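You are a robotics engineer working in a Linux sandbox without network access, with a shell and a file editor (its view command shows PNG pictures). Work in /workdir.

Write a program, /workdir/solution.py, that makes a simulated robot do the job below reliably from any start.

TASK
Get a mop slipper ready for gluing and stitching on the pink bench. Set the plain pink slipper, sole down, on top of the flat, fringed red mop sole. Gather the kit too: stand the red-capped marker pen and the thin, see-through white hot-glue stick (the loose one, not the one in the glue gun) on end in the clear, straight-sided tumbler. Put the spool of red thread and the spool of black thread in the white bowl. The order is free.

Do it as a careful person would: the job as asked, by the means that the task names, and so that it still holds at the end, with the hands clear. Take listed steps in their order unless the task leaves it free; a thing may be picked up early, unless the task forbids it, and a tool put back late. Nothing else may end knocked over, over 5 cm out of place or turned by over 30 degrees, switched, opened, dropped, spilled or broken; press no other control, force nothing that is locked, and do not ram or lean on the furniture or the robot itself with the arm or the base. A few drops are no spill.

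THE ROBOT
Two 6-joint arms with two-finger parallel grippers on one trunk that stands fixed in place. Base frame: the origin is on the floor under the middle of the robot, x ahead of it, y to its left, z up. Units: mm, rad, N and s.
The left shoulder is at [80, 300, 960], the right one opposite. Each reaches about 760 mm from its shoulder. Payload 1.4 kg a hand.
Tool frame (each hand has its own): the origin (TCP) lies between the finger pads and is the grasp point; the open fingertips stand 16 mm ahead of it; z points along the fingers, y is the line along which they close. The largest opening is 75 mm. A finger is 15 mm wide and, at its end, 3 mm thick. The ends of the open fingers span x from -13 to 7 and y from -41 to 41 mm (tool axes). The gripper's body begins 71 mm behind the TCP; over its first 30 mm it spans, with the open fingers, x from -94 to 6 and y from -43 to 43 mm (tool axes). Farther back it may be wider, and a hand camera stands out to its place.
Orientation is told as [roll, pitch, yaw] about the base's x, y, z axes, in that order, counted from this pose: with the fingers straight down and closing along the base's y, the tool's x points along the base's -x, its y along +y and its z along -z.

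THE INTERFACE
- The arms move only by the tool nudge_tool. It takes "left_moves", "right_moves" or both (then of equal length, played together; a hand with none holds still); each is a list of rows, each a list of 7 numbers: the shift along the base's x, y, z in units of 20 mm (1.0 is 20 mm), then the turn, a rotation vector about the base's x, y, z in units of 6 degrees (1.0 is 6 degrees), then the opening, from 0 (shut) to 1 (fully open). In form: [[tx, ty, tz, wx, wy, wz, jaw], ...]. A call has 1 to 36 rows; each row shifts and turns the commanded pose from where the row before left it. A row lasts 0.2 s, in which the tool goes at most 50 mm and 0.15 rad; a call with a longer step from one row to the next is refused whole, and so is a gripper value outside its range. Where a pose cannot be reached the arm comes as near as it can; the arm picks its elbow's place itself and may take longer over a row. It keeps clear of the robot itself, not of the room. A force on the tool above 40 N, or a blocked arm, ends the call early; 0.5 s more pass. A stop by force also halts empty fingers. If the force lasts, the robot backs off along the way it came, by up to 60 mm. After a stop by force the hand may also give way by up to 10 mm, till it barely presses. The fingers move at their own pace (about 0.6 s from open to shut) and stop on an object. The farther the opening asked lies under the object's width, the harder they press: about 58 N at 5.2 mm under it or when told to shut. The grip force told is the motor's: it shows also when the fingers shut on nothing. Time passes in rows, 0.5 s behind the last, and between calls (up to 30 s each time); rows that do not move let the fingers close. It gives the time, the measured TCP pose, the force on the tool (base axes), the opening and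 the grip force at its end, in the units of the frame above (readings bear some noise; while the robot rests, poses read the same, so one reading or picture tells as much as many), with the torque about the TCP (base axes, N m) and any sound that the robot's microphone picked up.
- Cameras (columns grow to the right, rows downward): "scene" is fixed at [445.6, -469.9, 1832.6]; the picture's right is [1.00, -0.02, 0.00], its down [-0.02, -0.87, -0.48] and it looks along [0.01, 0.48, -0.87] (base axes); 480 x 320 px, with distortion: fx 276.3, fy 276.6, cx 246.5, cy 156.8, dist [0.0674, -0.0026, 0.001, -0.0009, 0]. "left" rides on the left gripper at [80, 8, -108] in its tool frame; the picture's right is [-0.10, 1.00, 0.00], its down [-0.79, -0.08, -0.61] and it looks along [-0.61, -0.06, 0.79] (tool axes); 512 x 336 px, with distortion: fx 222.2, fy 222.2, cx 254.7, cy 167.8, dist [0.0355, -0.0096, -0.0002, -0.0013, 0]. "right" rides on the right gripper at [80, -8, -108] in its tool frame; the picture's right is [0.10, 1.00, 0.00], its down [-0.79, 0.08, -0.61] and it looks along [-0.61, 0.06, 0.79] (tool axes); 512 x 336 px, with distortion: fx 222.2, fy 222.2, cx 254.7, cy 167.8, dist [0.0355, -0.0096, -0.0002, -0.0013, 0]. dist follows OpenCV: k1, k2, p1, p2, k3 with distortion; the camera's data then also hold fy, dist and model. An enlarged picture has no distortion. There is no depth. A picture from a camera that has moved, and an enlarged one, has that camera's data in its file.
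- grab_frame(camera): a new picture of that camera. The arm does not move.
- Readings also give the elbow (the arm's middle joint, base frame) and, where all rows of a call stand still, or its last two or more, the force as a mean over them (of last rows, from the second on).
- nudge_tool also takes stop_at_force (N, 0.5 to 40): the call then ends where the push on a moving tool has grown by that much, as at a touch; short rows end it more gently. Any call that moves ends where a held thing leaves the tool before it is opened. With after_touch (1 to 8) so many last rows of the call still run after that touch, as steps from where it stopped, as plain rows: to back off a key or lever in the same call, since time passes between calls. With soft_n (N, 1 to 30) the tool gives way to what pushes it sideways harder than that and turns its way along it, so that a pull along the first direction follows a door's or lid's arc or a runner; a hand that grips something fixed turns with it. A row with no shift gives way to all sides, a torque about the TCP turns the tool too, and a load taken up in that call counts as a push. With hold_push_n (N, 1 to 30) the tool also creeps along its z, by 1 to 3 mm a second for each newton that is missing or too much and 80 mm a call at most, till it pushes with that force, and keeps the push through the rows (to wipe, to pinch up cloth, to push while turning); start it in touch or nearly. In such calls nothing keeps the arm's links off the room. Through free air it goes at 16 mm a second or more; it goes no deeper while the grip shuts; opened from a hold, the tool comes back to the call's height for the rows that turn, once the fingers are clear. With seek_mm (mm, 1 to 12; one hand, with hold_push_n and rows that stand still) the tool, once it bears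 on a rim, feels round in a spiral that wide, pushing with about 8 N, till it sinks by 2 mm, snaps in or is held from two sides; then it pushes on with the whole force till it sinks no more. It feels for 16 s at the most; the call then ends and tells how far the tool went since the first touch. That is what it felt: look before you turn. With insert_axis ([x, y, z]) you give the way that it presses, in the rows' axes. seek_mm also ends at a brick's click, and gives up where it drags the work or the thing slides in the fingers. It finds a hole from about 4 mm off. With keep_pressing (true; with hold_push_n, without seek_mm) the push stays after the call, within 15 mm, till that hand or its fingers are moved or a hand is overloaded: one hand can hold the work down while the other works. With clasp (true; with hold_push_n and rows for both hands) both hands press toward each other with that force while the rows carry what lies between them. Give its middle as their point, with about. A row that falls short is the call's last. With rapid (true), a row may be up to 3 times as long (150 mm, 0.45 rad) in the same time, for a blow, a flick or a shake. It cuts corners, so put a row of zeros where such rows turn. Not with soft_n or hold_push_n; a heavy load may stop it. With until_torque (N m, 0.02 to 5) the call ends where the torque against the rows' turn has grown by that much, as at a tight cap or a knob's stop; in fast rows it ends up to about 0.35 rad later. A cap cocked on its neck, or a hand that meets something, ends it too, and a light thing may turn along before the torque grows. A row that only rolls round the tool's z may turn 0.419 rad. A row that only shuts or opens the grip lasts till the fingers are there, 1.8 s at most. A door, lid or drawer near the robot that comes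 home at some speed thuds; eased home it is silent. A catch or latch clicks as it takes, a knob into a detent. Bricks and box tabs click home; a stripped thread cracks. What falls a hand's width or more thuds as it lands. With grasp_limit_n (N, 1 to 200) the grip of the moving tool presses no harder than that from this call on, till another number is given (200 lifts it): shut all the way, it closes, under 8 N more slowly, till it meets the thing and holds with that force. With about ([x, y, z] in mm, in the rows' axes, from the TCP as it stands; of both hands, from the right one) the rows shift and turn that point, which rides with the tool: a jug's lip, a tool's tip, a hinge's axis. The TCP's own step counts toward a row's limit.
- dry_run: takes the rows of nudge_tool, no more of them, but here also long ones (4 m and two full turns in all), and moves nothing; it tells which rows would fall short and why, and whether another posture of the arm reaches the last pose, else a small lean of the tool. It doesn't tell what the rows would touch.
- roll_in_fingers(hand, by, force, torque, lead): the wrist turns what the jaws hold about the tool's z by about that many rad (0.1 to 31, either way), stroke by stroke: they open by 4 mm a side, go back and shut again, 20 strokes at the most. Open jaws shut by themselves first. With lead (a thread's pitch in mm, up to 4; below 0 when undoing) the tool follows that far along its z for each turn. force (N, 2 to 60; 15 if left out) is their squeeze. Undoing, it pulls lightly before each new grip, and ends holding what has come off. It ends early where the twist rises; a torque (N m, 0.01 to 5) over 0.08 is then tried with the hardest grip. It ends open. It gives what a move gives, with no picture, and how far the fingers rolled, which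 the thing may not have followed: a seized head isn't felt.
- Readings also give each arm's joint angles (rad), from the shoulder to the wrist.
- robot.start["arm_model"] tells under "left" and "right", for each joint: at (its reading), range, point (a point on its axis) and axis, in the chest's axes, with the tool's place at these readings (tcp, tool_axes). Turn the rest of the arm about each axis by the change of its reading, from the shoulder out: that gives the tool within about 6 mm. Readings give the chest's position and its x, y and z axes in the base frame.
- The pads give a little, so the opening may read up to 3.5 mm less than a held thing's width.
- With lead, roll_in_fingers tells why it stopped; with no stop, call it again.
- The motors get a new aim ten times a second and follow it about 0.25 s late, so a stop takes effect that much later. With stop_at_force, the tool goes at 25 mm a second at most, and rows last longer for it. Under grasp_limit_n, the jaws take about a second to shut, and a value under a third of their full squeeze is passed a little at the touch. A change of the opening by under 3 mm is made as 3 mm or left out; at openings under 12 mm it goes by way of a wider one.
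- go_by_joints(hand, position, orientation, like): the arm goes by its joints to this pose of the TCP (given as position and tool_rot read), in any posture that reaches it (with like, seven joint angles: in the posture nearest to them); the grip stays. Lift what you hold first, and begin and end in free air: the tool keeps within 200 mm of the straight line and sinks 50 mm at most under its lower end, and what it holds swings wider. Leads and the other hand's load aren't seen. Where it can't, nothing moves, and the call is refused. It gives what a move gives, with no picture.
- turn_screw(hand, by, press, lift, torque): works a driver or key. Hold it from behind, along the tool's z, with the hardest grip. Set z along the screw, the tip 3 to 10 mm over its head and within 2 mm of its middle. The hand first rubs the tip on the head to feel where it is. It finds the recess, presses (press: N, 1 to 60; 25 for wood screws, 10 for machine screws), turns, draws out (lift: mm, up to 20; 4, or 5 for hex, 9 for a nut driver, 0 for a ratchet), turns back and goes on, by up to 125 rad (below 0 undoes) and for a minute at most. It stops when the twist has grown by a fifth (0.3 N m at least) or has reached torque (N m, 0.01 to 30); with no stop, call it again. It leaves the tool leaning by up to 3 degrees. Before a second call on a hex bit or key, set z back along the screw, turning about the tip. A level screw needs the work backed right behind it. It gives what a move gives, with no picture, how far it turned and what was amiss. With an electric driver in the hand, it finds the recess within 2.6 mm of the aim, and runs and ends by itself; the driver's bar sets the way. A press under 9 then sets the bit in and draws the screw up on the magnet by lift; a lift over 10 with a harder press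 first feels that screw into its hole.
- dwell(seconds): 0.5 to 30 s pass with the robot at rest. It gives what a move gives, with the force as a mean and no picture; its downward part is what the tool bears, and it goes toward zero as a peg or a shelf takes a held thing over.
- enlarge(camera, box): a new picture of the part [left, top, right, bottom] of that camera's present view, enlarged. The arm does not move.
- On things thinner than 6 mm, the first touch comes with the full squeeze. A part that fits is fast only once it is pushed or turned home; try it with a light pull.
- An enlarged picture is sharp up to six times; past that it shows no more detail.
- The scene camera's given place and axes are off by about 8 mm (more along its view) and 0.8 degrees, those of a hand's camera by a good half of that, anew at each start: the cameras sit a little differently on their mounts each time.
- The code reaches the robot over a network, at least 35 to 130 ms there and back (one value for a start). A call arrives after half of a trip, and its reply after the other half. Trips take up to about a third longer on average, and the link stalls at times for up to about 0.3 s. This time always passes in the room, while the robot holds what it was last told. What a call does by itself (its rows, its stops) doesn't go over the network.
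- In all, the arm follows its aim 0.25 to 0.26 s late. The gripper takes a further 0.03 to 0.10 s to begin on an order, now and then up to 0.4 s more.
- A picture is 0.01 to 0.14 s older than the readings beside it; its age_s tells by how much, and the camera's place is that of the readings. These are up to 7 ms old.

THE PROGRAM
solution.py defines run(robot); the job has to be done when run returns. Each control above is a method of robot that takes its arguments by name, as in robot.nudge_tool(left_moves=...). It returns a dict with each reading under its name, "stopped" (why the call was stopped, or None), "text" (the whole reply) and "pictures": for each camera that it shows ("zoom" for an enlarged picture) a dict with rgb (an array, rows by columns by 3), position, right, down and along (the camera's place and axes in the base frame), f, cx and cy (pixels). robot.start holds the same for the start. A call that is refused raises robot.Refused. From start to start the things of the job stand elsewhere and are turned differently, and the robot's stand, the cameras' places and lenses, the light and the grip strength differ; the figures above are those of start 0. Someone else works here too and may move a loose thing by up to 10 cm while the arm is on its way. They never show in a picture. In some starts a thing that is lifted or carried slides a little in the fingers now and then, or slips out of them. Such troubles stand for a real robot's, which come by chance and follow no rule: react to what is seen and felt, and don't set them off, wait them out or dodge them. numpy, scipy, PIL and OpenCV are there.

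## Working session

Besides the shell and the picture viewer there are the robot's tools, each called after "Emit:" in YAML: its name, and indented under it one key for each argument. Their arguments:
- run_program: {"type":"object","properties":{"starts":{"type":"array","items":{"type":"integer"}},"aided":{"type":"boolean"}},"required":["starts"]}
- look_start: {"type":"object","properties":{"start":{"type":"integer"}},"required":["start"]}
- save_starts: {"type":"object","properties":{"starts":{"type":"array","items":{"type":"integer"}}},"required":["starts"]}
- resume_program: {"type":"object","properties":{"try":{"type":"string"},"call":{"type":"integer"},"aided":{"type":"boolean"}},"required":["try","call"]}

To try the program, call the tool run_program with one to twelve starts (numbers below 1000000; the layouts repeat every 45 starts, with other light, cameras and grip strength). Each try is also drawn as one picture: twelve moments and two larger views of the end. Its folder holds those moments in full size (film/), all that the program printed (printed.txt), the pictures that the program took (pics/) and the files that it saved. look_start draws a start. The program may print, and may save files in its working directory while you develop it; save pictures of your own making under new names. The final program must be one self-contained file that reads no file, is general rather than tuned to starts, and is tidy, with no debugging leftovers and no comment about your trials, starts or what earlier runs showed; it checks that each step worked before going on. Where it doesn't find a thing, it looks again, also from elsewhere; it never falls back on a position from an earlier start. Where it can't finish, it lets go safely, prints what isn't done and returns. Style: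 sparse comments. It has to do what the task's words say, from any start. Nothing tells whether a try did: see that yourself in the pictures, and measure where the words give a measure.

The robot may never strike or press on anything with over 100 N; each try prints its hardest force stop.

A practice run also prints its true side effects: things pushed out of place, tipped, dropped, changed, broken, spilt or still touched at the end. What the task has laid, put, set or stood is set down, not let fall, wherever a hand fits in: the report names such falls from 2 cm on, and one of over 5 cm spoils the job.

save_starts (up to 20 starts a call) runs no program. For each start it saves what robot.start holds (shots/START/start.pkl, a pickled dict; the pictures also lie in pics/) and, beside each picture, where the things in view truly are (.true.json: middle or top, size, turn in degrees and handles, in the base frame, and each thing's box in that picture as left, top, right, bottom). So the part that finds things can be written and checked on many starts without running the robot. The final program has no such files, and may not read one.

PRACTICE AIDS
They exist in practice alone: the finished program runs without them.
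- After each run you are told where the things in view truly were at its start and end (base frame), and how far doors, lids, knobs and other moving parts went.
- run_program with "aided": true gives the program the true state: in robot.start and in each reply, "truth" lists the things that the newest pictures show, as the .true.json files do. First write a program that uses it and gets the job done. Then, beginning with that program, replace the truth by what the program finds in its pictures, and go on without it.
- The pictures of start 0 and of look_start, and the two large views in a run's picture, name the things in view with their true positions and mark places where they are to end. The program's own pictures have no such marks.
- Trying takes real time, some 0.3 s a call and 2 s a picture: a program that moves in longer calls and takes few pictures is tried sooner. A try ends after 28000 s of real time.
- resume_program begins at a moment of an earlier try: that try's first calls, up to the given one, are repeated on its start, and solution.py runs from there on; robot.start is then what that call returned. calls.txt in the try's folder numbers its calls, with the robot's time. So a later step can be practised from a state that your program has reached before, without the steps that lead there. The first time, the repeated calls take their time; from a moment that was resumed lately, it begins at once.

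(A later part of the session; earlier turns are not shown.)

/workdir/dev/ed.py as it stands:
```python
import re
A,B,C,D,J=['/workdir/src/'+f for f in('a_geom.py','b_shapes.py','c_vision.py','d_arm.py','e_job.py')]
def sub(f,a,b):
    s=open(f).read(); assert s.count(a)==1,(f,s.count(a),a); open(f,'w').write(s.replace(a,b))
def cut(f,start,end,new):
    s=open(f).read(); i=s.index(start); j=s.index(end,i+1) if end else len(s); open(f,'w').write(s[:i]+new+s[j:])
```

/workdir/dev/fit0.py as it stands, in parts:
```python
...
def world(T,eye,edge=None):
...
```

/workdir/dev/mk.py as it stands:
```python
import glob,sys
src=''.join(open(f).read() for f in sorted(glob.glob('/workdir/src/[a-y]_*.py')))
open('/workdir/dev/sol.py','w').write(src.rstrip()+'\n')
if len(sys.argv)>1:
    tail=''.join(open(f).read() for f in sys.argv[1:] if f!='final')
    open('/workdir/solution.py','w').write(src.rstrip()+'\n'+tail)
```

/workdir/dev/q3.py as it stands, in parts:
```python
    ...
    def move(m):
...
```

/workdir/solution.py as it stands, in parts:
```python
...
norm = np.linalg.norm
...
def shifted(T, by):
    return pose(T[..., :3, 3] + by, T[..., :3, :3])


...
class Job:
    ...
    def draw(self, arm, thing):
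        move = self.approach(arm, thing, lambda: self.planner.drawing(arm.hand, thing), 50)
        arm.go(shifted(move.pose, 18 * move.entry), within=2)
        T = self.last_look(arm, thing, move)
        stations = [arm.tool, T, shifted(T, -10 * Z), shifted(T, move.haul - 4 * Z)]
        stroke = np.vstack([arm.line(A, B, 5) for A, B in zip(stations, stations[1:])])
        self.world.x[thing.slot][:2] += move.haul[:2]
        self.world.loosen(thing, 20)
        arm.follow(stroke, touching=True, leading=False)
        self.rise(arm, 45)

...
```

```bash
cd /workdir/dev; python3 dr.py 050 046 2>&1 | tail -70; grep -n "class Thing" -A32 ../src/*.py
```

```text
050_start6349 layout 4 
  155 draw right c31.6 pitch63 dist 729 [767.0, -121.0, 821.0] tilt 0 -> (array([0., 0., 0.]), 0) 
  182 draw right c31.8 pitch63 dist 729 [767.0, -121.0, 821.0] tilt 0 -> (array([0., 0., 0.]), 0) 
  196 take right c23.9 pitch60 dist 729 [767.0, -121.0, 821.0] tilt 0 -> None 
050_start6361 layout 16 
   74 take right c4.1 pitch48 dist 663 [675.0, -52.0, 821.0] tilt 0 -> (array([  38., -110.,    0.]), 0) 
  129 draw right c15.9 pitch69 dist 667 [713.0, -162.0, 821.0] tilt 0 -> (array([-25., -61.,   0.]), 0) 
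  143 take right c9.1 pitch54 dist 633 [688.0, -223.0, 821.0] tilt 0 -> None 
050_start6363 layout 18 Not done: the red spool is not in its place (bowl).
   78 take right c3.8 pitch42 dist 601 [643.0, -153.0, 821.0] tilt 0 -> None 
  161 draw right c59.9 pitch72 dist 784 [780.0, 11.0, 821.0] tilt 0 -> (array([3., 0., 0.]), 0) 
050_start6384 layout 39 
  159 draw left c26.2 pitch69 dist 770 [764.0, -13.0, 821.0] tilt 0 -> (array([-9.,  7., -7.]), 90) 
  177 draw left c32.7 pitch66 dist 759 [755.0, -6.0, 814.0] tilt 90 -> (array([-31.,  20.,   7.]), 180) 
  197 take left c11.8 pitch60 dist 723 [724.0, 14.0, 821.0] tilt 180 -> None 
046_start5418 layout 18 Not done: the red spool is not in its place (bowl).
   68 take right c4.0 pitch42 dist 614 [636.0, -86.0, 821.0] tilt 0 -> None 
  148 draw right c50.8 pitch72 dist 784 [780.0, 11.0, 821.0] tilt 0 -> (array([3., 0., 0.]), 0) 
  163 draw right c56.6 pitch72 dist 787 [783.0, 11.0, 821.0] tilt 0 -> (array([3., 2., 0.]), 0) 
046_start5463 layout 18 
   76 take right c4.0 pitch42 dist 614 [636.0, -86.0, 821.0] tilt 0 -> (array([72., 43.,  1.]), 180) 
  168 draw right c51.1 pitch72 dist 784 [780.0, 11.0, 821.0] tilt 0 -> (array([-16., -10.,  -7.]), 90) 
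  183 draw right c35.3 pitch60 dist 766 [764.0, 1.0, 814.0] tilt 90 -> (array([-30., -13.,   7.]), 180) 
  201 draw right c8.0 pitch63 dist 733 [734.0, -12.0, 821.0] tilt 180 -> (array([-28., -32.,   0.]), 180) 
  215 take right c7.9 pitch57 dist 695 [706.0, -44.0, 821.0] tilt 180 -> None 
046_start5508 layout 18 
   75 take right c4.0 pitch42 dist 614 [636.0, -86.0, 821.0] tilt 0 -> (array([79., 58.,  0.]), 180) 
  155 draw right c50.0 pitch69 dist 784 [780.0, 11.0, 821.0] tilt 0 -> (array([-16., -19.,  -7.]), 90) 
  173 draw right c19.5 pitch63 dist 762 [764.0, -8.0, 814.0] tilt 90 -> (array([-49., -20.,   7.]), 180) 
  189 take right c10.9 pitch57 dist 709 [715.0, -28.0, 821.0] tilt 180 -> None 
046_start5553 layout 18 
   75 take right c4.0 pitch42 dist 614 [636.0, -86.0, 821.0] tilt 0 -> (array([93., 56.,  0.]), 180) 
  162 draw right c51.4 pitch72 dist 784 [780.0, 11.0, 821.0] tilt 0 -> (array([-17., -12.,  -7.]), 90) 
  179 draw right c33.4 pitch63 dist 764 [763.0, -1.0, 814.0] tilt 90 -> (array([-34., -29.,   7.]), 180) 
  194 take right c10.8 pitch60 dist 721 [729.0, -30.0, 821.0] tilt 180 -> None 
046_start5598 layout 18 
   71 take right c4.0 pitch42 dist 614 [636.0, -86.0, 821.0] tilt 0 -> (array([90., 69.,  0.]), 180) 
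  149 draw right c49.3 pitch72 dist 784 [780.0, 11.0, 821.0] tilt 0 -> (array([-15., -11.,  -7.]), 90) 
  165 draw right c29.5 pitch63 dist 766 [765.0, 0.0, 814.0] tilt 90 -> (array([-39., -17.,   7.]), 180) 
  181 take right c13.2 pitch60 dist 724 [726.0, -17.0, 821.0] tilt 180 -> None 
046_start5643 layout 18 
   98 take right c4.1 pitch48 dist 614 [636.0, -86.0, 821.0] tilt 0 -> (array([71., 45.,  1.]), 180) 
  180 draw right c51.3 pitch72 dist 784 [780.0, 11.0, 821.0] tilt 0 -> (array([-15.,  -9.,  -7.]), 90) 
  197 draw right c39.2 pitch63 dist 767 [765.0, 2.0, 814.0] tilt 90 -> (array([-58., -43.,   8.]), 180) 
  213 draw right c8.3 pitch63 dist 767 [765.0, 2.0, 814.0] tilt 90 -> (array([-60., -44.,   7.]), 180) 
  229 take right c8.2 pitch57 dist 695 [705.0, -42.0, 821.0] tilt 180 -> None 
046_start5889 layout 39 
  162 draw left c26.3 pitch69 dist 770 [764.0, -13.0, 821.0] tilt 0 -> (array([-18.,  10.,   0.]), 0) 
  178 take left c18.7 pitch66 dist 750 [746.0, -3.0, 821.0] tilt 0 -> None 
046_start5934 layout 39 Not done: the red spool is not in its place (bowl).
  152 draw left c26.6 pitch69 dist 770 [764.0, -13.0, 821.0] tilt 0 -> (array([-16.,  16.,  -7.]), 90) 
  167 draw left c37.2 pitch63 dist 749 [748.0, 3.0, 814.0] tilt 90 -> (array([40.,  8.,  0.]), 90) 
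046_start5979 layout 39 
  159 draw left c26.7 pitch69 dist 770 [764.0, -13.0, 821.0] tilt 0 -> (array([-16.,  10.,  -7.]), 90) 
  177 draw left c36.4 pitch63 dist 752 [748.0, -4.0, 814.0] tilt 90 -> (array([-19.,  37.,   0.]), 90) 
  193 draw left c20.3 pitch60 dist 720 [729.0, 33.0, 814.0] tilt 90 -> (array([-14.,  21.,   0.]), 90) 
  223 take left c19.4 pitch54 dist 700 [715.0, 54.0, 814.0] tilt 90 -> None 
046_start6024 layout 39 
  163 draw left c28.0 pitch69 dist 770 [764.0, -13.0, 821.0] tilt 0 -> (array([-10.,  10.,   0.]), 0) 
  177 draw left c15.5 pitch69 dist 757 [754.0, -3.0, 821.0] tilt 0 -> (array([-36.,  23.,   0.]), 0) 
  193 take left c10.2 pitch60 dist 715 [718.0, 20.0, 821.0] tilt 0 -> None 
../src/c_vision.py:213:class Thing:
../src/c_vision.py-214-    def __init__(self, name, slot):
../src/c_vision.py-215-        self.name, self.slot, self.shape = name, slice(slot, slot + 3), SHAPES[name][0]
../src/c_vision.py-216-        self.proof = {'glue stick': .68, 'tumbler': .36}.get(name, .55)     # the support that a sighting needs
../src/c_vision.py-217-        self.known = False      # it lies in the open and its place is in the map
../src/c_vision.py-218-        self.stowed = None      # its pose in the bowl or the tumbler, from the middle of that vessel
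../src/c_vision.py-219-        self.witnesses = set()  # the cameras (and fingers) that have found it at its last place
../src/c_vision.py-220-        self.phantoms = []      # places where it only seemed to be
../src/c_vision.py-221-        self.done = self.doubted = False
../src/c_vision.py-222-        self.tries = self.searches = 0
../src/c_vision.py-223-
../src/c_vision.py-224-    @property
../src/c_vision.py-225-    def confirmed(self):
../src/c_vision.py-226-        return len(self.witnesses) > 1
../src/c_vision.py-227-
../src/c_vision.py-228-
../src/c_vision.py-229-class Map:
../src/c_vision.py-230-    """One Kalman filter over the places of the things and the errors of the cameras and arms."""
../src/c_vision.py-231-    SLOTS = {'scene': slice(0, 6), 'left': slice(6, 24), 'right': slice(24, 42)}
../src/c_vision.py-232-    # Per arm: six joint offsets, three more that show only at full stretch, a shift, and its camera's twist.
../src/c_vision.py-233-    ARM_SPREAD = np.r_[rad([.4, .2, .15, 3, 2, 2.6, 1.3, .7, .7]), 1, 1, 1, 4.5, 4.5, 4.5, rad([.4, .4, .4])]
../src/c_vision.py-234-    JITTER = {'scene': np.r_[.1, .1, .1, rad([.01] * 3)], 'hand': np.r_[1.2, 1.2, 1.2, rad([.3] * 3)]}
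../src/c_vision.py-235-    UNKNOWN = np.array([15, 15, .3])
../src/c_vision.py-236-
../src/c_vision.py-237-    def __init__(self, start):
../src/c_vision.py-238-        self.things = {name: Thing(name, 42 + 3 * k) for k, name in enumerate(SHAPES)}
../src/c_vision.py-239-        self.x = np.zeros(42 + 3 * len(SHAPES))
../src/c_vision.py-240-        for hand, side in SIDE.items():
../src/c_vision.py-241-            self.x[self.SLOTS[hand]][6:9] = rad([.7 * side, 1.0, -.2])
../src/c_vision.py-242-        self.P = np.diag(np.r_[9, 9, 13, rad([.7] * 3), self.ARM_SPREAD, self.ARM_SPREAD,
../src/c_vision.py-243-                               np.tile(self.UNKNOWN, len(SHAPES))] ** 2)
../src/c_vision.py-244-        self.mount = {h: inv(read_pose(start, h)) @ camera_pose(start['pictures'][h]) for h in SIDE}
../src/c_vision.py-245-        self.home = {h: ik(h, read_pose(start, h))[0] for h in SIDE}
```

```bash
cd /workdir; cp -r src src_bak11; cd dev; cat > /tmp/e1.py <<'EOF'
from ed import *
sub(J, """        stations = [arm.tool, T, shifted(T, -10 * Z), shifted(T, move.haul - 4 * Z)]
""", """        # A stroke that left the thing where it was has passed over it, so the next goes deeper.
        here = self.world.x[thing.slot][:2].copy()
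        deeper = 7 * min(sum(norm(here - p) < 6 for p in thing.strokes), 2)
        thing.strokes.append(here)
        stations = [arm.tool, T, shifted(T, -(10 + deeper) * Z), shifted(T, move.haul - (4 + deeper) * Z)]
""")
sub(C, """        self.done = self.doubted = False
""", """        self.strokes = []       # places from which a hand has set out to draw it nearer
        self.done = self.doubted = False
""")
EOF
PYTHONPATH=. python3 /tmp/e1.py; python3 mk.py final; awk 'length>120' ../solution.py; python3 -c "import sol"; cat only.py; cat s.py; cat f.py
```

```text
_init = Job.__init__
def _only(self, robot):
    _init(self, robot); self.items = [self.world.things[n] for n in ('red spool', 'black spool')]
Job.__init__ = _only
"""verdict per run: python3 dev/s.py PREFIX"""
import sys,glob,pickle,re,numpy as np
def verdict(d):
    L=pickle.load(open(d+'/log.pkl','rb')); N=open(d+'/notes.txt').read()
    out=[];bad=[]
    T=L[-1][2].get('truth') or []
    g=lambda n:[t for t in T if t['name']==n]
    xy=lambda a,b:np.hypot(*(np.array(a['centre'])-b['centre'])[:2])
    if T:
        try:
            s,m=g('right-foot plain slipper')[0],g('mop sole')[0]
            dy=(s['yaw']-m['yaw']+180)%360-180
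            out.append('sl %2.0f/%4.0f/%d'%(xy(s,m),dy,s['tilt']))
            if xy(s,m)>25 or min(abs(dy),180-abs(dy))>15 or s['tilt']>8 or not 812<s['foot_top_z'][0]<820: bad.append('slipper')
        except IndexError: bad.append('slipper?')
        b=g('white bowl')
        for s in g('thread spool'):
            out.append('sp %2.0f/%2d'%(xy(s,b[0]),s['tilt']))
            if xy(s,b[0])>60 or s['foot_top_z'][0]>850: bad.append('spool')
        if len(g('thread spool'))<2: bad.append('spool?')
        t=g('tumbler')
        for n in('marker pen','glue stick'):
            if (not g(n) or not t): (out if n=='glue stick' and 'glue' not in open(d+'/printed.txt').read() else bad).append(n[:2]+'?');continue
            s=g(n)[0]; out.append('%s %2.0f/%d/%.0f'%(n[:2],xy(s,t[0]),s['tilt'],s['foot_top_z'][0]-800))
            if xy(s,t[0])>30 or s['tilt']<45 or s['foot_top_z'][0]>830 or t[0]['tilt']>5: bad.append(n)
    sb=re.findall(r'SETBACK in \w+ (.*)',N)
    pr=open(d+'/printed.txt').read().strip().replace('\n','; ')
    return '%-14s %s | %s | t%.0f %s %s %s %s'%(d.split('/')[-1],'OK ' if T and not bad else 'BAD '+','.join(bad) if T else '?',' '.join(out),L[-1][2].get('t',0) or next(r['t'] for n,k,r in L[::-1] if 't' in r),re.findall(r'cpu \d+',N)[-1],'CRASH' if 'Traceback' in N else '',[x[:40] for x in sb] or '',pr[:90])
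if __name__=='__main__':
    for p in sys.argv[1:]:
        for d in sorted(glob.glob('/workdir/runs/%s_*'%p),key=lambda d:int(d.split('start')[-1])):
            try: print(verdict(d))
            except FileNotFoundError: print(d,'no log')
"""tile of the program's last close-ups (mop, bowl, tumbler) for each try of a run"""
import sys,glob,cv2,numpy as np
rows=[]
D=sorted(glob.glob('/workdir/runs/%s_*'%sys.argv[1]),key=lambda d:int(d.split('start')[-1]))
for d in D:
    Z=sorted(glob.glob(d+'/pics/*_zoom.png'),key=lambda f:int(f.split('/')[-1].split('_')[0]))[-5:]
    ims=[cv2.imread(Z[k]) for k in (0,2,4)]
    ims=[cv2.resize(ims[0][:,80:400],(190,190),interpolation=cv2.INTER_AREA),cv2.resize(ims[1][70:250,150:330],(190,190)),cv2.resize(ims[2][80:270,145:335],(190,190))]
    im=np.hstack(ims);cv2.putText(im,d.split('start')[-1],(3,16),0,.6,(255,255,0),2);rows.append(im)
rows+=[rows[0]*0]*(len(rows)%2)
cv2.imwrite('a.png',np.vstack([np.hstack(rows[i:i+2]) for i in range(0,len(rows),2)]))
```

```bash
cd /workdir; cat src/a_geom.py src/b_shapes.py
```

```text
"""Sets the slipper on the mop sole, the spools in the bowl, and the marker and glue stick in the tumbler."""
from collections import namedtuple
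from contextlib import suppress
from functools import lru_cache
from itertools import product

import cv2
import numpy as np
from scipy.spatial import cKDTree
from scipy.spatial.transform import Rotation

BENCH = 800.0
X, Y, Z = np.eye(3)
SIDE = {'left': 1, 'right': -1}
GOALS = {'slipper': 'mop sole', 'red spool': 'bowl', 'black spool': 'bowl',
         'glue stick': 'tumbler', 'marker': 'tumbler'}
rad = np.radians
norm = np.linalg.norm


# ---------------------------------------------------------------- geometry and kinematics

def unit(v):
    return v / np.maximum(norm(v, axis=-1, keepdims=True), 1e-9)


def turn(axis, angle=1.0):
    v = np.asarray(angle, float)[..., None] * axis
    return Rotation.from_rotvec(v.reshape(-1, 3)).as_matrix().reshape(v.shape + (3,))


def rotvec(R):
    return Rotation.from_matrix(R).as_rotvec()


def pose(p=(0, 0, 0), R=np.eye(3)):
    p = np.asarray(p, float)
    T = np.zeros(np.broadcast_shapes(p.shape[:-1], R.shape[:-2]) + (4, 4))
    T[..., :3, :3], T[..., :3, 3], T[..., 3, 3] = R, p, 1
    return T


def inv(T):
    R = np.swapaxes(T[..., :3, :3], -1, -2)
    return pose(-(R @ T[..., :3, 3:])[..., 0], R)


def apply(T, points):
    return points @ np.swapaxes(T[..., :3, :3], -1, -2) + T[..., None, :3, 3]


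def shifted(T, by):
    return pose(T[..., :3, 3] + by, T[..., :3, :3])


def twisted(T, twist):
    return pose(T[..., :3, 3] + twist[..., :3], turn(twist[..., 3:]) @ T[..., :3, :3])


def about(poses, point, R):
    return pose(point + (R @ (poses[..., :3, 3] - point)[..., None])[..., 0], R @ poses[..., :3, :3])


def aligned(a, b):
    """The shortest turns that take the unit vector a to the unit vectors b."""
    axis = np.cross(a, b)
    return turn(unit(axis + 1e-9 * X), np.arctan2(norm(axis, axis=-1), b @ a))


def on_bench(x, y, yaw):
    return pose((x, y, BENCH), turn(Z, yaw))


def twist_between(A, B):
    return np.r_[B[:3, 3] - A[:3, 3], rotvec(B[:3, :3] @ A[:3, :3].T)]


def grid(*axes):
    return np.array(list(product(*axes)), float).T


def pointing(azimuth, pitch, roll=0.0):
    """Tool axes with the fingers leaning from straight down toward an azimuth."""
    return turn(Z, azimuth) @ turn(Y, np.pi - pitch) @ turn(Z, roll)


UPPER, FORE, LINK = 264.0, 252.3, 73.8
WRIST = np.array([-43.3, 0, -166.7])


def base(hand):
    return np.array([60.0, 300 * SIDE[hand], 960])


def skeleton(hand, q):
    """The elbow and the two wrist joints for joint angles q."""
    slope = np.cumsum(q[..., 1:4], -1)
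    out = 20 + np.cumsum(np.sin(slope) * [UPPER, FORE, LINK], -1)
    up = np.cumsum(np.cos(slope) * [UPPER, FORE, LINK], -1)
    return base(hand) + np.stack([out * np.cos(q[..., :1]), out * np.sin(q[..., :1]), up], -1)


def fk(hand, q):
    R = turn(Z, q[..., 0]) @ turn(Y, q[..., 1:4].sum(-1)) @ turn(X, q[..., 4]) @ turn(Z, q[..., 5])
    return pose(skeleton(hand, q)[..., 2, :] - R @ WRIST, R)


def ik(hand, T):
    """Joint angles for a tool pose, and the reach left over in mm."""
    W = T[..., :3, 3] + T[..., :3, :3] @ WRIST - base(hand)
    azimuth = np.arctan2(W[..., 1], W[..., 0])
    M = turn(Z, -azimuth) @ T[..., :3, :3]
    slope = np.arctan2(M[..., 0, 2], M[..., 2, 2]) % (2 * np.pi)
    out = np.hypot(W[..., 0], W[..., 1]) - 20 - LINK * np.sin(slope)
    up = W[..., 2] - LINK * np.cos(slope)
    span = np.hypot(out, up)
    bend = np.arccos(np.clip((span ** 2 - UPPER ** 2 - FORE ** 2) / (2 * UPPER * FORE), -1, 1))
    shoulder = np.arctan2(out, up) - np.arctan2(FORE * np.sin(bend), UPPER + FORE * np.cos(bend))
    q = np.stack([azimuth, shoulder, bend, slope - shoulder - bend, -np.arcsin(np.clip(M[..., 1, 2], -1, 1)),
                  np.arctan2(M[..., 1, 0], M[..., 1, 1])], -1)
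    return q, UPPER + FORE - span


def jacobian(hand, q):
    """The TCP's motion and the tool's turn (rows) for each joint (columns)."""
    joints, T, F = skeleton(hand, q), fk(hand, q), turn(Z, q[..., 0])
    across = F[..., 1]
    axes = np.stack([F[..., 2], across, across, across, (F @ turn(Y, q[..., 1:4].sum(-1)))[..., 0], T[..., :3, 2]], -2)
    pivots = np.concatenate([base(hand) + np.array([[0], [20]]) * F[..., None, :, 0], joints, joints[..., 2:, :]], -2)
    return np.swapaxes(np.concatenate([np.cross(axes, T[..., None, :3, 3] - pivots), axes], -1), -1, -2)


def sag(q):
    """How far the links bend under their own weight, as joint angles."""
    upper, fore, hand = np.moveaxis(np.sin(np.cumsum(q[..., 1:4], -1)), -1, 0)
    return rad(np.stack([0 * hand, .27 * upper + .24 * fore + .12 * hand, .07 * fore, .23 * hand,
                         .28 * np.cos(q[..., 1:4].sum(-1)) * np.sin(q[..., 4]), -.12 * hand * np.sin(q[..., 5])], -1))


def bent(q, least):
    """Nearly the same pose, with the elbow bent by at least an angle."""
    return q + np.maximum(least - q[..., 2:3], 0) * [0, -.49, 1, -.51, 0, 0]


def joint_margin(q):
    return np.min(np.minimum(q - [-1.2, -1.2, -1.0, -1.29, -1.4, -2.05], [1.2, 2.0, 2.7, 1.77, 1.4, 2.05] - q), -1)


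def read_pose(reply, hand):
    R = Rotation.from_euler('xyz', reply[hand + '_tool_rot']).as_matrix()
    return pose(reply[hand + '_position'], R @ np.diag([-1.0, 1, -1]))


# ---------------------------------------------------------------- shapes

# Colours as multiples of the bench's own.
PLAIN, WHITE, RED, BLACK = (1, 1, 1), (.96, 1.34, 1.48), (.62, .24, .24), (.2, .18, .18)
TAN, MILKY, PINK, CRIMSON = (.79, .89, .71), (.87, 1.0, 1.01), (.98, 1.2, 1.38), (.9, .28, .56)
SMOKY, PALE, OLIVE = (.45, .45, .45), (.82, 1.03, 1.09), (.83, .88, .81)


@lru_cache(None)
def contrast(a, b):
    """Channel weights that give 1 for the step from colour b to a, and little for shading."""
    a, b = np.array(a, float), np.array(b, float)
    w = np.linalg.solve(.04 * np.eye(3) + np.outer(a, a) + np.outer(b, b), a - b)
    return w / (w @ (a - b))


def rings(profile, spacing=7.0):
    """Points on the surface that an (r, z) profile sweeps round the z axis."""
    profile = np.array(profile, float)
    points = []
    for a, b in zip(profile, profile[1:]):
        for r, z in np.linspace(a, b, int(norm(b - a) / spacing) + 2):
            angle = np.linspace(0, 2 * np.pi, int(2 * np.pi * r / spacing) + 6, endpoint=False)
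            points.append(np.c_[r * np.cos(angle), r * np.sin(angle), angle * 0 + z])
    return np.unique(np.vstack(points).round(3), axis=0)


def arc(z, r, middle, half, left, right):
    n = max(5, int(2 * half * r / 5))
    angle = middle + half * ((np.arange(n) + .5) * 2 / n - 1)
    out = np.c_[np.cos(angle), np.sin(angle), np.zeros(n)]
    return r * out + z * Z, np.cross(Z, out), np.tile(contrast(left, right), (n, 1))


class Shape:
    """Origin on the bench, z up. edges(eye) gives outline points, their tangents and colour steps."""
    yaws = np.zeros(1)
    step = 3.0
    rough = 0.5
    rest = 0.0
    shadow = 0.0        # the contact shadow swallows edges lower than this
    steepness = 0.0     # the least slope of a line of sight along which the outline is sharp
    radius = 45.0
    height = 0.0
    seed = None
    lying = False


class Lathe(Shape):
    """Sections (from, to, radius, colour) on one axis, standing along z or lying along x."""

    def __init__(self, sections, lying=False, step=3.0, both_ways=False):
        self.sections, self.lying, self.step = sections, lying, step
        self.radius = max(s[2] for s in sections)
        self.half = sections[-1][1]
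        self.shadow = 5.5 if self.radius > 5 else -1
        self.frame = pose(self.radius * Z, turn(Y, np.pi / 2)) if lying else pose(self.half * Z)
        profile = [(0, -self.half)] + [(r, z) for a, b, r, _ in sections for z in (a, b)] + [(0, self.half)]
        self.cloud = apply(self.frame, rings(profile))
        if lying:
            span = 2 * np.pi if both_ways else np.pi
            self.yaws = np.linspace(0, span, int(span * self.half / step / 1.3) + 6, endpoint=False)
            self.seed = (self.radius, next(c for a, b, r, c in sections if b > 0))

    def edges(self, eye):
        eye = apply(inv(self.frame), eye)[0]
        toward, far = np.arctan2(eye[1], eye[0]), np.hypot(eye[0], eye[1])
        parts = []
        for a, b, r, colour in self.sections:
            n = int((b - a) / 6)
            for side in (1, -1):
                angle = toward + side * np.arccos(min(r / far, .99))
                along = np.linspace(a + 2.5, b - 2.5, n)[:, None] * Z
                parts.append((along + r * np.array([np.cos(angle), np.sin(angle), 0]),
                              np.tile(side * Z, (n, 1)), np.tile(contrast(colour, PLAIN), (n, 1))))
        for (_, z, r0, below), (_, _, r1, above) in zip(self.sections, self.sections[1:]):
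            if below != above:
                parts.append(arc(z, max(r0, r1) if (eye[2] > z) == (r1 > r0) else min(r0, r1), toward, 1.1,
                                 above, below))
        for sign, (_, _, r, colour) in ((-1, self.sections[0]), (1, self.sections[-1])):
            facing = sign * eye[2] > self.half
            colours = (colour, PLAIN) if facing == (sign > 0) else (PLAIN, colour)
            parts.append(arc(sign * self.half, r, toward + np.pi * facing, 1.45, *colours))
        points, tangents, weights = map(np.vstack, zip(*parts))
        shown = np.ones(len(points), bool)
        for a, b, r, _ in self.sections:
            for z in (a, b):
                t = (z - points[:, 2]) / (eye[2] - points[:, 2] + 1e-6)
                crossing = points[:, :2] + t[:, None] * (eye - points)[:, :2]
                shown &= (t < 1e-4) | (t > 1) | (norm(crossing, axis=1) > r - .05)
        return apply(self.frame, points[shown]), tangents[shown] @ self.frame[:3, :3].T, weights[shown]


class Vessel(Shape):
    """An open vessel, seen by its rim: circles (radius, colour inside, colour outside)."""

    def __init__(self, profile, circles, step, steepness):
        self.profile, self.step, self.steepness = np.array(profile, float), step, steepness
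        self.radius, self.height = self.profile[-1]
        self.cloud = rings(profile)
        parts = [arc(self.height, r, 0, np.pi, inside, outside) for r, inside, outside in circles]
        self.rim = tuple(map(np.vstack, zip(*parts)))

    def edges(self, eye):
        return self.rim


class Convex(Shape):
    """A nearly convex thing, seen by the hull of its corners."""
    yaws = rad(np.arange(0, 360, 6))

    def __init__(self, corners, colour, step, rough, rest=0.0):
        self.step, self.rough, self.rest = step, rough, rest
        self.cloud = corners + rest * Z
        self.weight = contrast(colour, PLAIN)
        self.seed = (rest + corners[:, 2].max() * .7, colour)

    def ring(self, eye):
        flat = (self.cloud - eye)[:, :2] / np.maximum(eye[2] - self.cloud[:, 2:], 5)
        return self.cloud[cv2.convexHull(np.float32(flat * 1000), returnPoints=False)[:, 0]]

    def edges(self, eye):
        start = self.ring(eye)
        side = np.roll(start, -1, 0) - start
        length = norm(side, axis=1)
        count = np.where(length < 45, np.round(length / 10), 0).astype(int)
        k = np.repeat(np.arange(len(start)), count)
        share = (np.arange(len(k)) - (np.cumsum(count) - count)[k] + .5) / count[k]
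        return start[k] + share[:, None] * side[k], unit(side[k]), np.tile(self.weight, (len(k), 1))


class Flat(Convex):
    steepness = .35

    def ring(self, eye):
        return np.vstack([self.cloud[1::2], self.cloud[-2::-2]])


def slab(outline, heights):
    return np.array([(x, y, z) for x, left, right in outline for y in (left, right) for z in heights], float)


def slipper_corners(outline, crown, sole, boxy):
    """The sole, and over its front the arches of the vamp: crown holds their heights."""
    angle = np.linspace(0, np.pi, 13)[1:-1]
    across, up = np.sign(np.cos(angle)) * np.abs(np.cos(angle)) ** boxy, np.sin(angle) ** boxy
    arches = []
    for k, ((x, left, right), top) in enumerate(zip(outline[5:], crown)):
        arches.append(np.c_[x - 17 * up * (k == 0), (left + right) / 2 + ((left - right) / 2 - 3) * across,
                            sole[1] + (top - sole[1]) * up])
    return np.vstack([slab(outline, sole)] + arches)


# Outlines as (x, left edge, right edge), the toe toward +x.
SLIPPER_OUTLINE = [(-137, 8, -10), (-128, 27, -31), (-113, 38, -41), (-90, 43, -44), (-55, 42, -43), (-20, 44, -43),
                   (5, 48, -46), (30, 53, -51), (55, 56, -55), (80, 57, -52), (100, 54, -42), (118, 44, -31),
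                   (131, 30, -15), (138, 14, 3)]
MOP_OUTLINE = [(-159, 14, -14), (-147, 40, -40), (-128, 56, -57), (-100, 66, -63), (-60, 63, -62), (-20, 63, -63),
               (20, 71, -71), (55, 77, -77), (85, 77, -76), (115, 67, -63), (143, 46, -44), (160, 22, -9)]
SLIPPER = slipper_corners(SLIPPER_OUTLINE, (71, 68, 62, 56, 50, 45, 37, 23), (10.5, 15), .95)
MOP_TOP = 15.0


def spool(flange, thread, lying):
    return Lathe([(-21.5, -17.5, 14, flange), (-17.5, 17.5, 12.5, thread), (17.5, 21.5, 14, flange)], lying)


def stick(colour):
    return Lathe([(-50, 50, 3.5, colour)], True, 2.5)


SHAPES = {
    'mop sole': [Flat(slab(MOP_OUTLINE, (10,)), CRIMSON, 8, 3.0)],
    'bowl': [Vessel([(0, 8), (30, 8), (48, 16), (61, 30), (69, 45), (74, 61)], [(74.5, WHITE, PLAIN)], 5, .25)],
    'slipper': [Convex(SLIPPER, PINK, 6, 1.0), Convex(SLIPPER, PINK, 6, 1.0, rest=MOP_TOP)],
    'marker': [Lathe([(-67.5, -59.5, 7.7, RED), (-59.5, 19, 8.3, PALE), (19, 67.5, 8.8, RED)], True, 4, True)],
    'red spool': [spool(PALE, RED, False), spool(PALE, RED, True)],
    'black spool': [spool(TAN, BLACK, False), spool(TAN, BLACK, True)],
    'tumbler': [Vessel([(0, 10), (30, 10), (34.5, 110)], [(36, SMOKY, PLAIN), (33.2, PLAIN, SMOKY)], 3, .42)],
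    'glue stick': [stick(MILKY)],
}
# On end, the stick catches less light.
ON_END = {'marker': SHAPES['marker'][0], 'glue stick': stick(OLIVE)}
```

```bash
cd /workdir/dev; python3 mk.py tail.py; tail -3 ../solution.py; df -h /workdir | tail -1
```

```text
        _note('cpu %.0f' % (_tm.process_time() - t0))
        open('notes.txt', 'w').write('\n'.join(_NOTES) + '\n'); _pk.dump(_LOG, open('log.pkl', 'wb')); _pk.dump(_HAND, open('hand.pkl', 'wb'))
        _pk.dump([v[:2] + (None,) + v[3:8] + (None, v[9]) for v in _VIEWS], open('views.pkl', 'wb'))
/dev/vda        252G   13G   69G  16% /
```

Emit:
run_program:
  starts: [6439,6484,6529,6574,6453,6498,6474,6519]
  aided: true

```text
start 6439: the program ran to its end; ended at 326 s after 178 calls; force stops 0; side effects: none; picture: runs/051_start6439/film.png
truly, at the start (base frame, mm): thread spool middle [767.0, -121.0, 821.0], turned 149.0 degrees; white bowl middle [630.0, 0.0, 831.0], turned 166.0 degrees; thread spool middle [560.0, -135.0, 821.0], turned -133.0 degrees; glue stick middle [504.0, -206.0, 803.0], turned 180.0 degrees; tumbler middle [638.0, -196.0, 855.0], turned 169.0 degrees; marker pen middle [645.0, -320.0, 809.0], turned 0.0 degrees; right-foot plain slipper middle [600.0, 161.0, 834.0], turned 0.0 degrees; mop sole middle [637.0, 417.0, 808.0], turned -170.0 degrees; mending drawer middle [670.0, -283.0, 673.0], slid to 0.0 (shut 0.0, open 340.0); craft drawer middle [670.0, 250.0, 673.0], slid to 0.0 (shut 0.0, open 340.0)
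truly, at the end (base frame, mm): thread spool middle [624.0, -20.0, 828.0], turned -167.0 degrees; white bowl middle [630.0, 0.0, 831.0], turned 165.0 degrees; thread spool middle [650.0, -3.0, 828.0], turned -124.0 degrees; glue stick middle [622.0, -196.0, 855.0], turned 111.0 degrees; tumbler middle [638.0, -196.0, 855.0], turned 169.0 degrees; marker pen middle [629.0, -202.0, 876.0], turned 24.0 degrees; right-foot plain slipper middle [639.0, 417.0, 850.0], turned 10.0 degrees; mop sole middle [638.0, 416.0, 808.0], turned -170.0 degrees
truly, parts that move: mending drawer slides from 0 (shut) to 340 (open) mm: 0 at the start, 0 to 0 on the way, 0 at the end; craft drawer slides from 0 (shut) to 340 (open) mm: 0 at the start, 0 to 0 on the way, 0 at the end; glue gun trigger slides from 0 (shut) to 14 (open) mm: -0 at the start, -0 to -0 on the way, -0 at the end; glue gun switch slides from 0 (shut) to 12 (open) mm: 0 at the start, 0 to 0 on the way, 0 at the end

start 6484: the program ran to its end; ended at 710 s after 333 calls; force stops 0; side effects: none; picture: runs/051_start6484/film.png
truly, at the start (base frame, mm): thread spool middle [767.0, -121.0, 821.0], turned 149.0 degrees; white bowl middle [630.0, 0.0, 831.0], turned 166.0 degrees; thread spool middle [560.0, -135.0, 821.0], turned -133.0 degrees; glue stick middle [504.0, -206.0, 803.0], turned 180.0 degrees; tumbler middle [638.0, -196.0, 855.0], turned 169.0 degrees; marker pen middle [645.0, -320.0, 809.0], turned 0.0 degrees; right-foot plain slipper middle [600.0, 161.0, 834.0], turned 0.0 degrees; mop sole middle [637.0, 417.0, 808.0], turned -170.0 degrees; mending drawer middle [670.0, -283.0, 673.0], slid to 0.0 (shut 0.0, open 340.0); craft drawer middle [670.0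, 250.0, 673.0], slid to 0.0 (shut 0.0, open 340.0)
truly, at the end (base frame, mm): thread spool middle [619.0, -21.0, 831.0], turned -168.0 degrees; white bowl middle [630.0, 0.0, 831.0], turned 165.0 degrees; thread spool middle [650.0, -5.0, 828.0], turned -124.0 degrees; glue stick middle [630.0, -195.0, 852.0], turned 102.0 degrees; tumbler middle [638.0, -196.0, 855.0], turned 169.0 degrees; marker pen middle [647.0, -192.0, 876.0], turned -53.0 degrees; right-foot plain slipper middle [636.0, 414.0, 850.0], turned 11.0 degrees; mop sole middle [637.0, 417.0, 808.0], turned -170.0 degrees
truly, parts that move: mending drawer slides from 0 (shut) to 340 (open) mm: 0 at the start, 0 to 0 on the way, 0 at the end; craft drawer slides from 0 (shut) to 340 (open) mm: 0 at the start, 0 to 0 on the way, 0 at the end; glue gun trigger slides from 0 (shut) to 14 (open) mm: -0 at the start, -0 to -0 on the way, -0 at the end; glue gun switch slides from 0 (shut) to 12 (open) mm: 0 at the start, 0 to 0 on the way, 0 at the end

start 6529: the program ran to its end; ended at 376 s after 203 calls; force stops 0; side effects: none; picture: runs/051_start6529/film.png
truly, at the start (base frame, mm): thread spool middle [767.0, -121.0, 821.0], turned 149.0 degrees; white bowl middle [630.0, 0.0, 831.0], turned 166.0 degrees; thread spool middle [560.0, -135.0, 821.0], turned -133.0 degrees; glue stick middle [504.0, -206.0, 803.0], turned 180.0 degrees; tumbler middle [638.0, -196.0, 855.0], turned 169.0 degrees; marker pen middle [645.0, -320.0, 809.0], turned 0.0 degrees; right-foot plain slipper middle [600.0, 161.0, 834.0], turned 0.0 degrees; mop sole middle [637.0, 417.0, 808.0], turned -170.0 degrees; mending drawer middle [670.0, -283.0, 673.0], slid to 0.0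 (shut 0.0, open 340.0); craft drawer middle [670.0, 250.0, 673.0], slid to 0.0 (shut 0.0, open 340.0)
truly, at the end (base frame, mm): thread spool middle [619.0, -20.0, 828.0], turned -175.0 degrees; white bowl middle [630.0, 0.0, 831.0], turned 166.0 degrees; thread spool middle [652.0, -2.0, 828.0], turned -123.0 degrees; tumbler middle [638.0, -196.0, 855.0], turned 169.0 degrees; marker pen middle [629.0, -204.0, 876.0], turned 28.0 degrees; right-foot plain slipper middle [632.0, 417.0, 850.0], turned 9.0 degrees; mop sole middle [637.0, 417.0, 808.0], turned -170.0 degrees
truly, parts that move: mending drawer slides from 0 (shut) to 340 (open) mm: 0 at the start, 0 to 0 on the way, 0 at the end; craft drawer slides from 0 (shut) to 340 (open) mm: 0 at the start, 0 to 0 on the way, 0 at the end; glue gun trigger slides from 0 (shut) to 14 (open) mm: -0 at the start, -0 to -0 on the way, -0 at the end; loaded glue stick slides from 0 (shut) to 80 (open) mm: 0 at the start, 0 to 0 on the way, 0 at the end; glue gun switch slides from 0 (shut) to 12 (open) mm: 0 at the start, 0 to 0 on the way, 0 at the end

start 6574: the program ran to its end; ended at 933 s after 404 calls; force stops 0; side effects: none; picture: runs/051_start6574/film.png
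truly, at the start (base frame, mm): thread spool middle [767.0, -121.0, 821.0], turned 149.0 degrees; white bowl middle [630.0, 0.0, 831.0], turned 166.0 degrees; thread spool middle [560.0, -135.0, 821.0], turned -133.0 degrees; glue stick middle [504.0, -206.0, 803.0], turned 180.0 degrees; tumbler middle [638.0, -196.0, 855.0], turned 169.0 degrees; marker pen middle [645.0, -320.0, 809.0], turned 0.0 degrees; right-foot plain slipper middle [600.0, 161.0, 834.0], turned 0.0 degrees; mop sole middle [637.0, 417.0, 808.0], turned -170.0 degrees; mending drawer middle [670.0, -283.0, 673.0], slid to 0.0 (shut 0.0, open 340.0); craft drawer middle [670.0, 250.0, 673.0], slid to 0.0 (shut 0.0, open 340.0)
truly, at the end (base frame, mm): thread spool middle [769.0, -121.0, 821.0], turned 149.0 degrees; white bowl middle [630.0, 0.0, 831.0], turned 166.0 degrees; thread spool middle [651.0, -1.0, 828.0], turned -122.0 degrees; tumbler middle [639.0, -196.0, 855.0], turned 170.0 degrees; marker pen middle [638.0, -185.0, 876.0], turned -48.0 degrees; right-foot plain slipper middle [635.0, 418.0, 850.0], turned 8.0 degrees; mop sole middle [637.0, 417.0, 808.0], turned -170.0 degrees
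truly, parts that move: mending drawer slides from 0 (shut) to 340 (open) mm: 0 at the start, 0 to 0 on the way, 0 at the end; craft drawer slides from 0 (shut) to 340 (open) mm: 0 at the start, 0 to 0 on the way, 0 at the end; glue gun trigger slides from 0 (shut) to 14 (open) mm: -0 at the start, -0 to -0 on the way, -0 at the end; loaded glue stick slides from 0 (shut) to 80 (open) mm: 0 at the start, 0 to 0 on the way, 0 at the end; glue gun switch slides from 0 (shut) to 12 (open) mm: 0 at the start, 0 to 0 on the way, 0 at the end
Not done: the red spool is not in its place (bowl).

start 6453: the program ran to its end; ended at 439 s after 234 calls; force stops 0; side effects: none; picture: runs/051_start6453/film.png
truly, at the start (base frame, mm): thread spool middle [780.0, 11.0, 821.0], turned 148.0 degrees; white bowl middle [590.0, 30.0, 831.0], turned 0.0 degrees; thread spool middle [636.0, -86.0, 821.0], turned 143.0 degrees; glue stick middle [535.0, -114.0, 803.0], turned -46.0 degrees; tumbler middle [777.0, -182.0, 855.0], turned -163.0 degrees; marker pen middle [527.0, -275.0, 809.0], turned 68.0 degrees; right-foot plain slipper middle [650.0, 211.0, 834.0], turned 0.0 degrees; mop sole middle [701.0, 420.0, 808.0], turned 20.0 degrees; craft drawer middle [720.0, 300.0, 673.0], slid to 0.0 (shut 0.0, open 340.0); mending drawer middle [720.0, -233.0, 673.0], slid to 0.0 (shut 0.0, open 340.0)
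truly, at the end (base frame, mm): thread spool middle [569.0, 31.0, 828.0], turned 94.0 degrees; white bowl middle [590.0, 30.0, 831.0], turned -1.0 degrees; thread spool middle [607.0, 40.0, 828.0], turned 134.0 degrees; glue stick middle [781.0, -172.0, 855.0], turned -83.0 degrees; tumbler middle [777.0, -182.0, 855.0], turned -163.0 degrees; marker pen middle [769.0, -181.0, 876.0], turned -2.0 degrees; right-foot plain slipper middle [695.0, 416.0, 850.0], turned 21.0 degrees; mop sole middle [701.0, 420.0, 808.0], turned 20.0 degrees
truly, parts that move: craft drawer slides from 0 (shut) to 340 (open) mm: 0 at the start, 0 to 0 on the way, 0 at the end; mending drawer slides from 0 (shut) to 340 (open) mm: 0 at the start, 0 to 0 on the way, 0 at the end; glue gun trigger slides from 0 (shut) to 14 (open) mm: -0 at the start, -0 to -0 on the way, -0 at the end; loaded glue stick slides from 0 (shut) to 80 (open) mm: 0 at the start, 0 to 0 on the way, 0 at the end

start 6498: the program ran to its end; ended at 1141 s after 814 calls; force stops 0; side effects: none; picture: runs/051_start6498/film.png
truly, at the start (base frame, mm): thread spool middle [780.0, 11.0, 821.0], turned 148.0 degrees; white bowl middle [590.0, 30.0, 831.0], turned 0.0 degrees; thread spool middle [636.0, -86.0, 821.0], turned 143.0 degrees; glue stick middle [535.0, -114.0, 803.0], turned -46.0 degrees; tumbler middle [777.0, -182.0, 855.0], turned -163.0 degrees; marker pen middle [527.0, -275.0, 809.0], turned 68.0 degrees; right-foot plain slipper middle [650.0, 211.0, 834.0], turned 0.0 degrees; mop sole middle [701.0, 420.0, 808.0], turned 20.0 degrees; craft drawer middle [720.0, 300.0, 673.0], slid to 0.0 (shut 0.0, open 340.0); mending drawer middle [720.0, -233.0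, 673.0], slid to 0.0 (shut 0.0, open 340.0)
truly, at the end (base frame, mm): thread spool middle [574.0, 35.0, 821.0], turned 129.0 degrees; white bowl middle [590.0, 30.0, 831.0], turned 0.0 degrees; thread spool middle [594.0, 12.0, 821.0], turned 124.0 degrees; tumbler middle [777.0, -182.0, 855.0], turned -163.0 degrees; marker pen middle [771.0, -175.0, 877.0], turned -34.0 degrees; right-foot plain slipper middle [656.0, 224.0, 834.0], turned 3.0 degrees; mop sole middle [727.0, 428.0, 808.0], turned 20.0 degrees
truly, parts that move: craft drawer slides from 0 (shut) to 340 (open) mm: 0 at the start, 0 to 0 on the way, 0 at the end; mending drawer slides from 0 (shut) to 340 (open) mm: 0 at the start, 0 to 0 on the way, 0 at the end; glue gun trigger slides from 0 (shut) to 14 (open) mm: -0 at the start, -0 to -0 on the way, -0 at the end
Not done: the slipper is not in its place (mop sole).

start 6474: the program ran to its end; ended at 456 s after 262 calls; force stops 0; side effects: none; picture: runs/051_start6474/film.png
truly, at the start (base frame, mm): thread spool middle [764.0, -13.0, 821.0], turned -22.0 degrees; white bowl middle [521.0, 82.0, 831.0], turned 87.0 degrees; thread spool middle [542.0, -188.0, 821.0], turned 112.0 degrees; glue stick middle [466.0, -164.0, 803.0], turned 77.0 degrees; tumbler middle [674.0, -95.0, 855.0], turned -120.0 degrees; marker pen middle [523.0, -300.0, 809.0], turned 57.0 degrees; right-foot plain slipper middle [600.0, 261.0, 834.0], turned 0.0 degrees; mop sole middle [583.0, 486.0, 808.0], turned 2.0 degrees; craft drawer middle [670.0, 350.0, 673.0], slid to 0.0 (shut 0.0, open 340.0); mending drawer middle [670.0, -183.0, 673.0], slid to 0.0 (shut 0.0, open 340.0)
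truly, at the end (base frame, mm): thread spool middle [509.0, 85.0, 831.0], turned 7.0 degrees; white bowl middle [521.0, 82.0, 831.0], turned 87.0 degrees; thread spool middle [537.0, 94.0, 828.0], turned 141.0 degrees; glue stick middle [682.0, -81.0, 857.0], turned -119.0 degrees; tumbler middle [674.0, -95.0, 855.0], turned -120.0 degrees; marker pen middle [667.0, -100.0, 876.0], turned -4.0 degrees; right-foot plain slipper middle [584.0, 485.0, 850.0], turned 1.0 degrees; mop sole middle [583.0, 486.0, 808.0], turned 2.0 degrees
truly, parts that move: craft drawer slides from 0 (shut) to 340 (open) mm: 0 at the start, 0 to 0 on the way, 0 at the end; mending drawer slides from 0 (shut) to 340 (open) mm: 0 at the start, 0 to 0 on the way, 0 at the end; glue gun trigger slides from 0 (shut) to 14 (open) mm: -0 at the start, -0 to -0 on the way, -0 at the end; loaded glue stick slides from 0 (shut) to 80 (open) mm: 0 at the start, 0 to 0 on the way, 0 at the end

start 6519: the program ran to its end; ended at 399 s after 209 calls; force stops 0; side effects: none; picture: runs/051_start6519/film.png
truly, at the start (base frame, mm): thread spool middle [764.0, -13.0, 821.0], turned -22.0 degrees; white bowl middle [521.0, 82.0, 831.0], turned 87.0 degrees; thread spool middle [542.0, -188.0, 821.0], turned 112.0 degrees; glue stick middle [466.0, -164.0, 803.0], turned 77.0 degrees; tumbler middle [674.0, -95.0, 855.0], turned -120.0 degrees; marker pen middle [523.0, -300.0, 809.0], turned 57.0 degrees; right-foot plain slipper middle [600.0, 261.0, 834.0], turned 0.0 degrees; mop sole middle [583.0, 486.0, 808.0], turned 2.0 degrees; craft drawer middle [670.0, 350.0, 673.0], slid to 0.0 (shut 0.0, open 340.0); mending drawer middle [670.0, -183.0, 673.0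], slid to 0.0 (shut 0.0, open 340.0)
truly, at the end (base frame, mm): thread spool middle [515.0, 61.0, 828.0], turned -63.0 degrees; white bowl middle [521.0, 82.0, 831.0], turned 87.0 degrees; thread spool middle [537.0, 94.0, 828.0], turned 140.0 degrees; tumbler middle [674.0, -95.0, 855.0], turned -120.0 degrees; marker pen middle [665.0, -94.0, 877.0], turned 86.0 degrees; right-foot plain slipper middle [582.0, 482.0, 850.0], turned 1.0 degrees; mop sole middle [583.0, 486.0, 808.0], turned 2.0 degrees
truly, parts that move: craft drawer slides from 0 (shut) to 340 (open) mm: 0 at the start, 0 to 0 on the way, 0 at the end; mending drawer slides from 0 (shut) to 340 (open) mm: 0 at the start, 0 to 0 on the way, 0 at the end; glue gun trigger slides from 0 (shut) to 14 (open) mm: -0 at the start, -0 to -0 on the way, -0 at the end; loaded glue stick slides from 0 (shut) to 80 (open) mm: 0 at the start, 0 to 0 on the way, 0 at the end; glue gun switch slides from 0 (shut) to 12 (open) mm: 0 at the start, 0 to 0 on the way, 0 at the end
```

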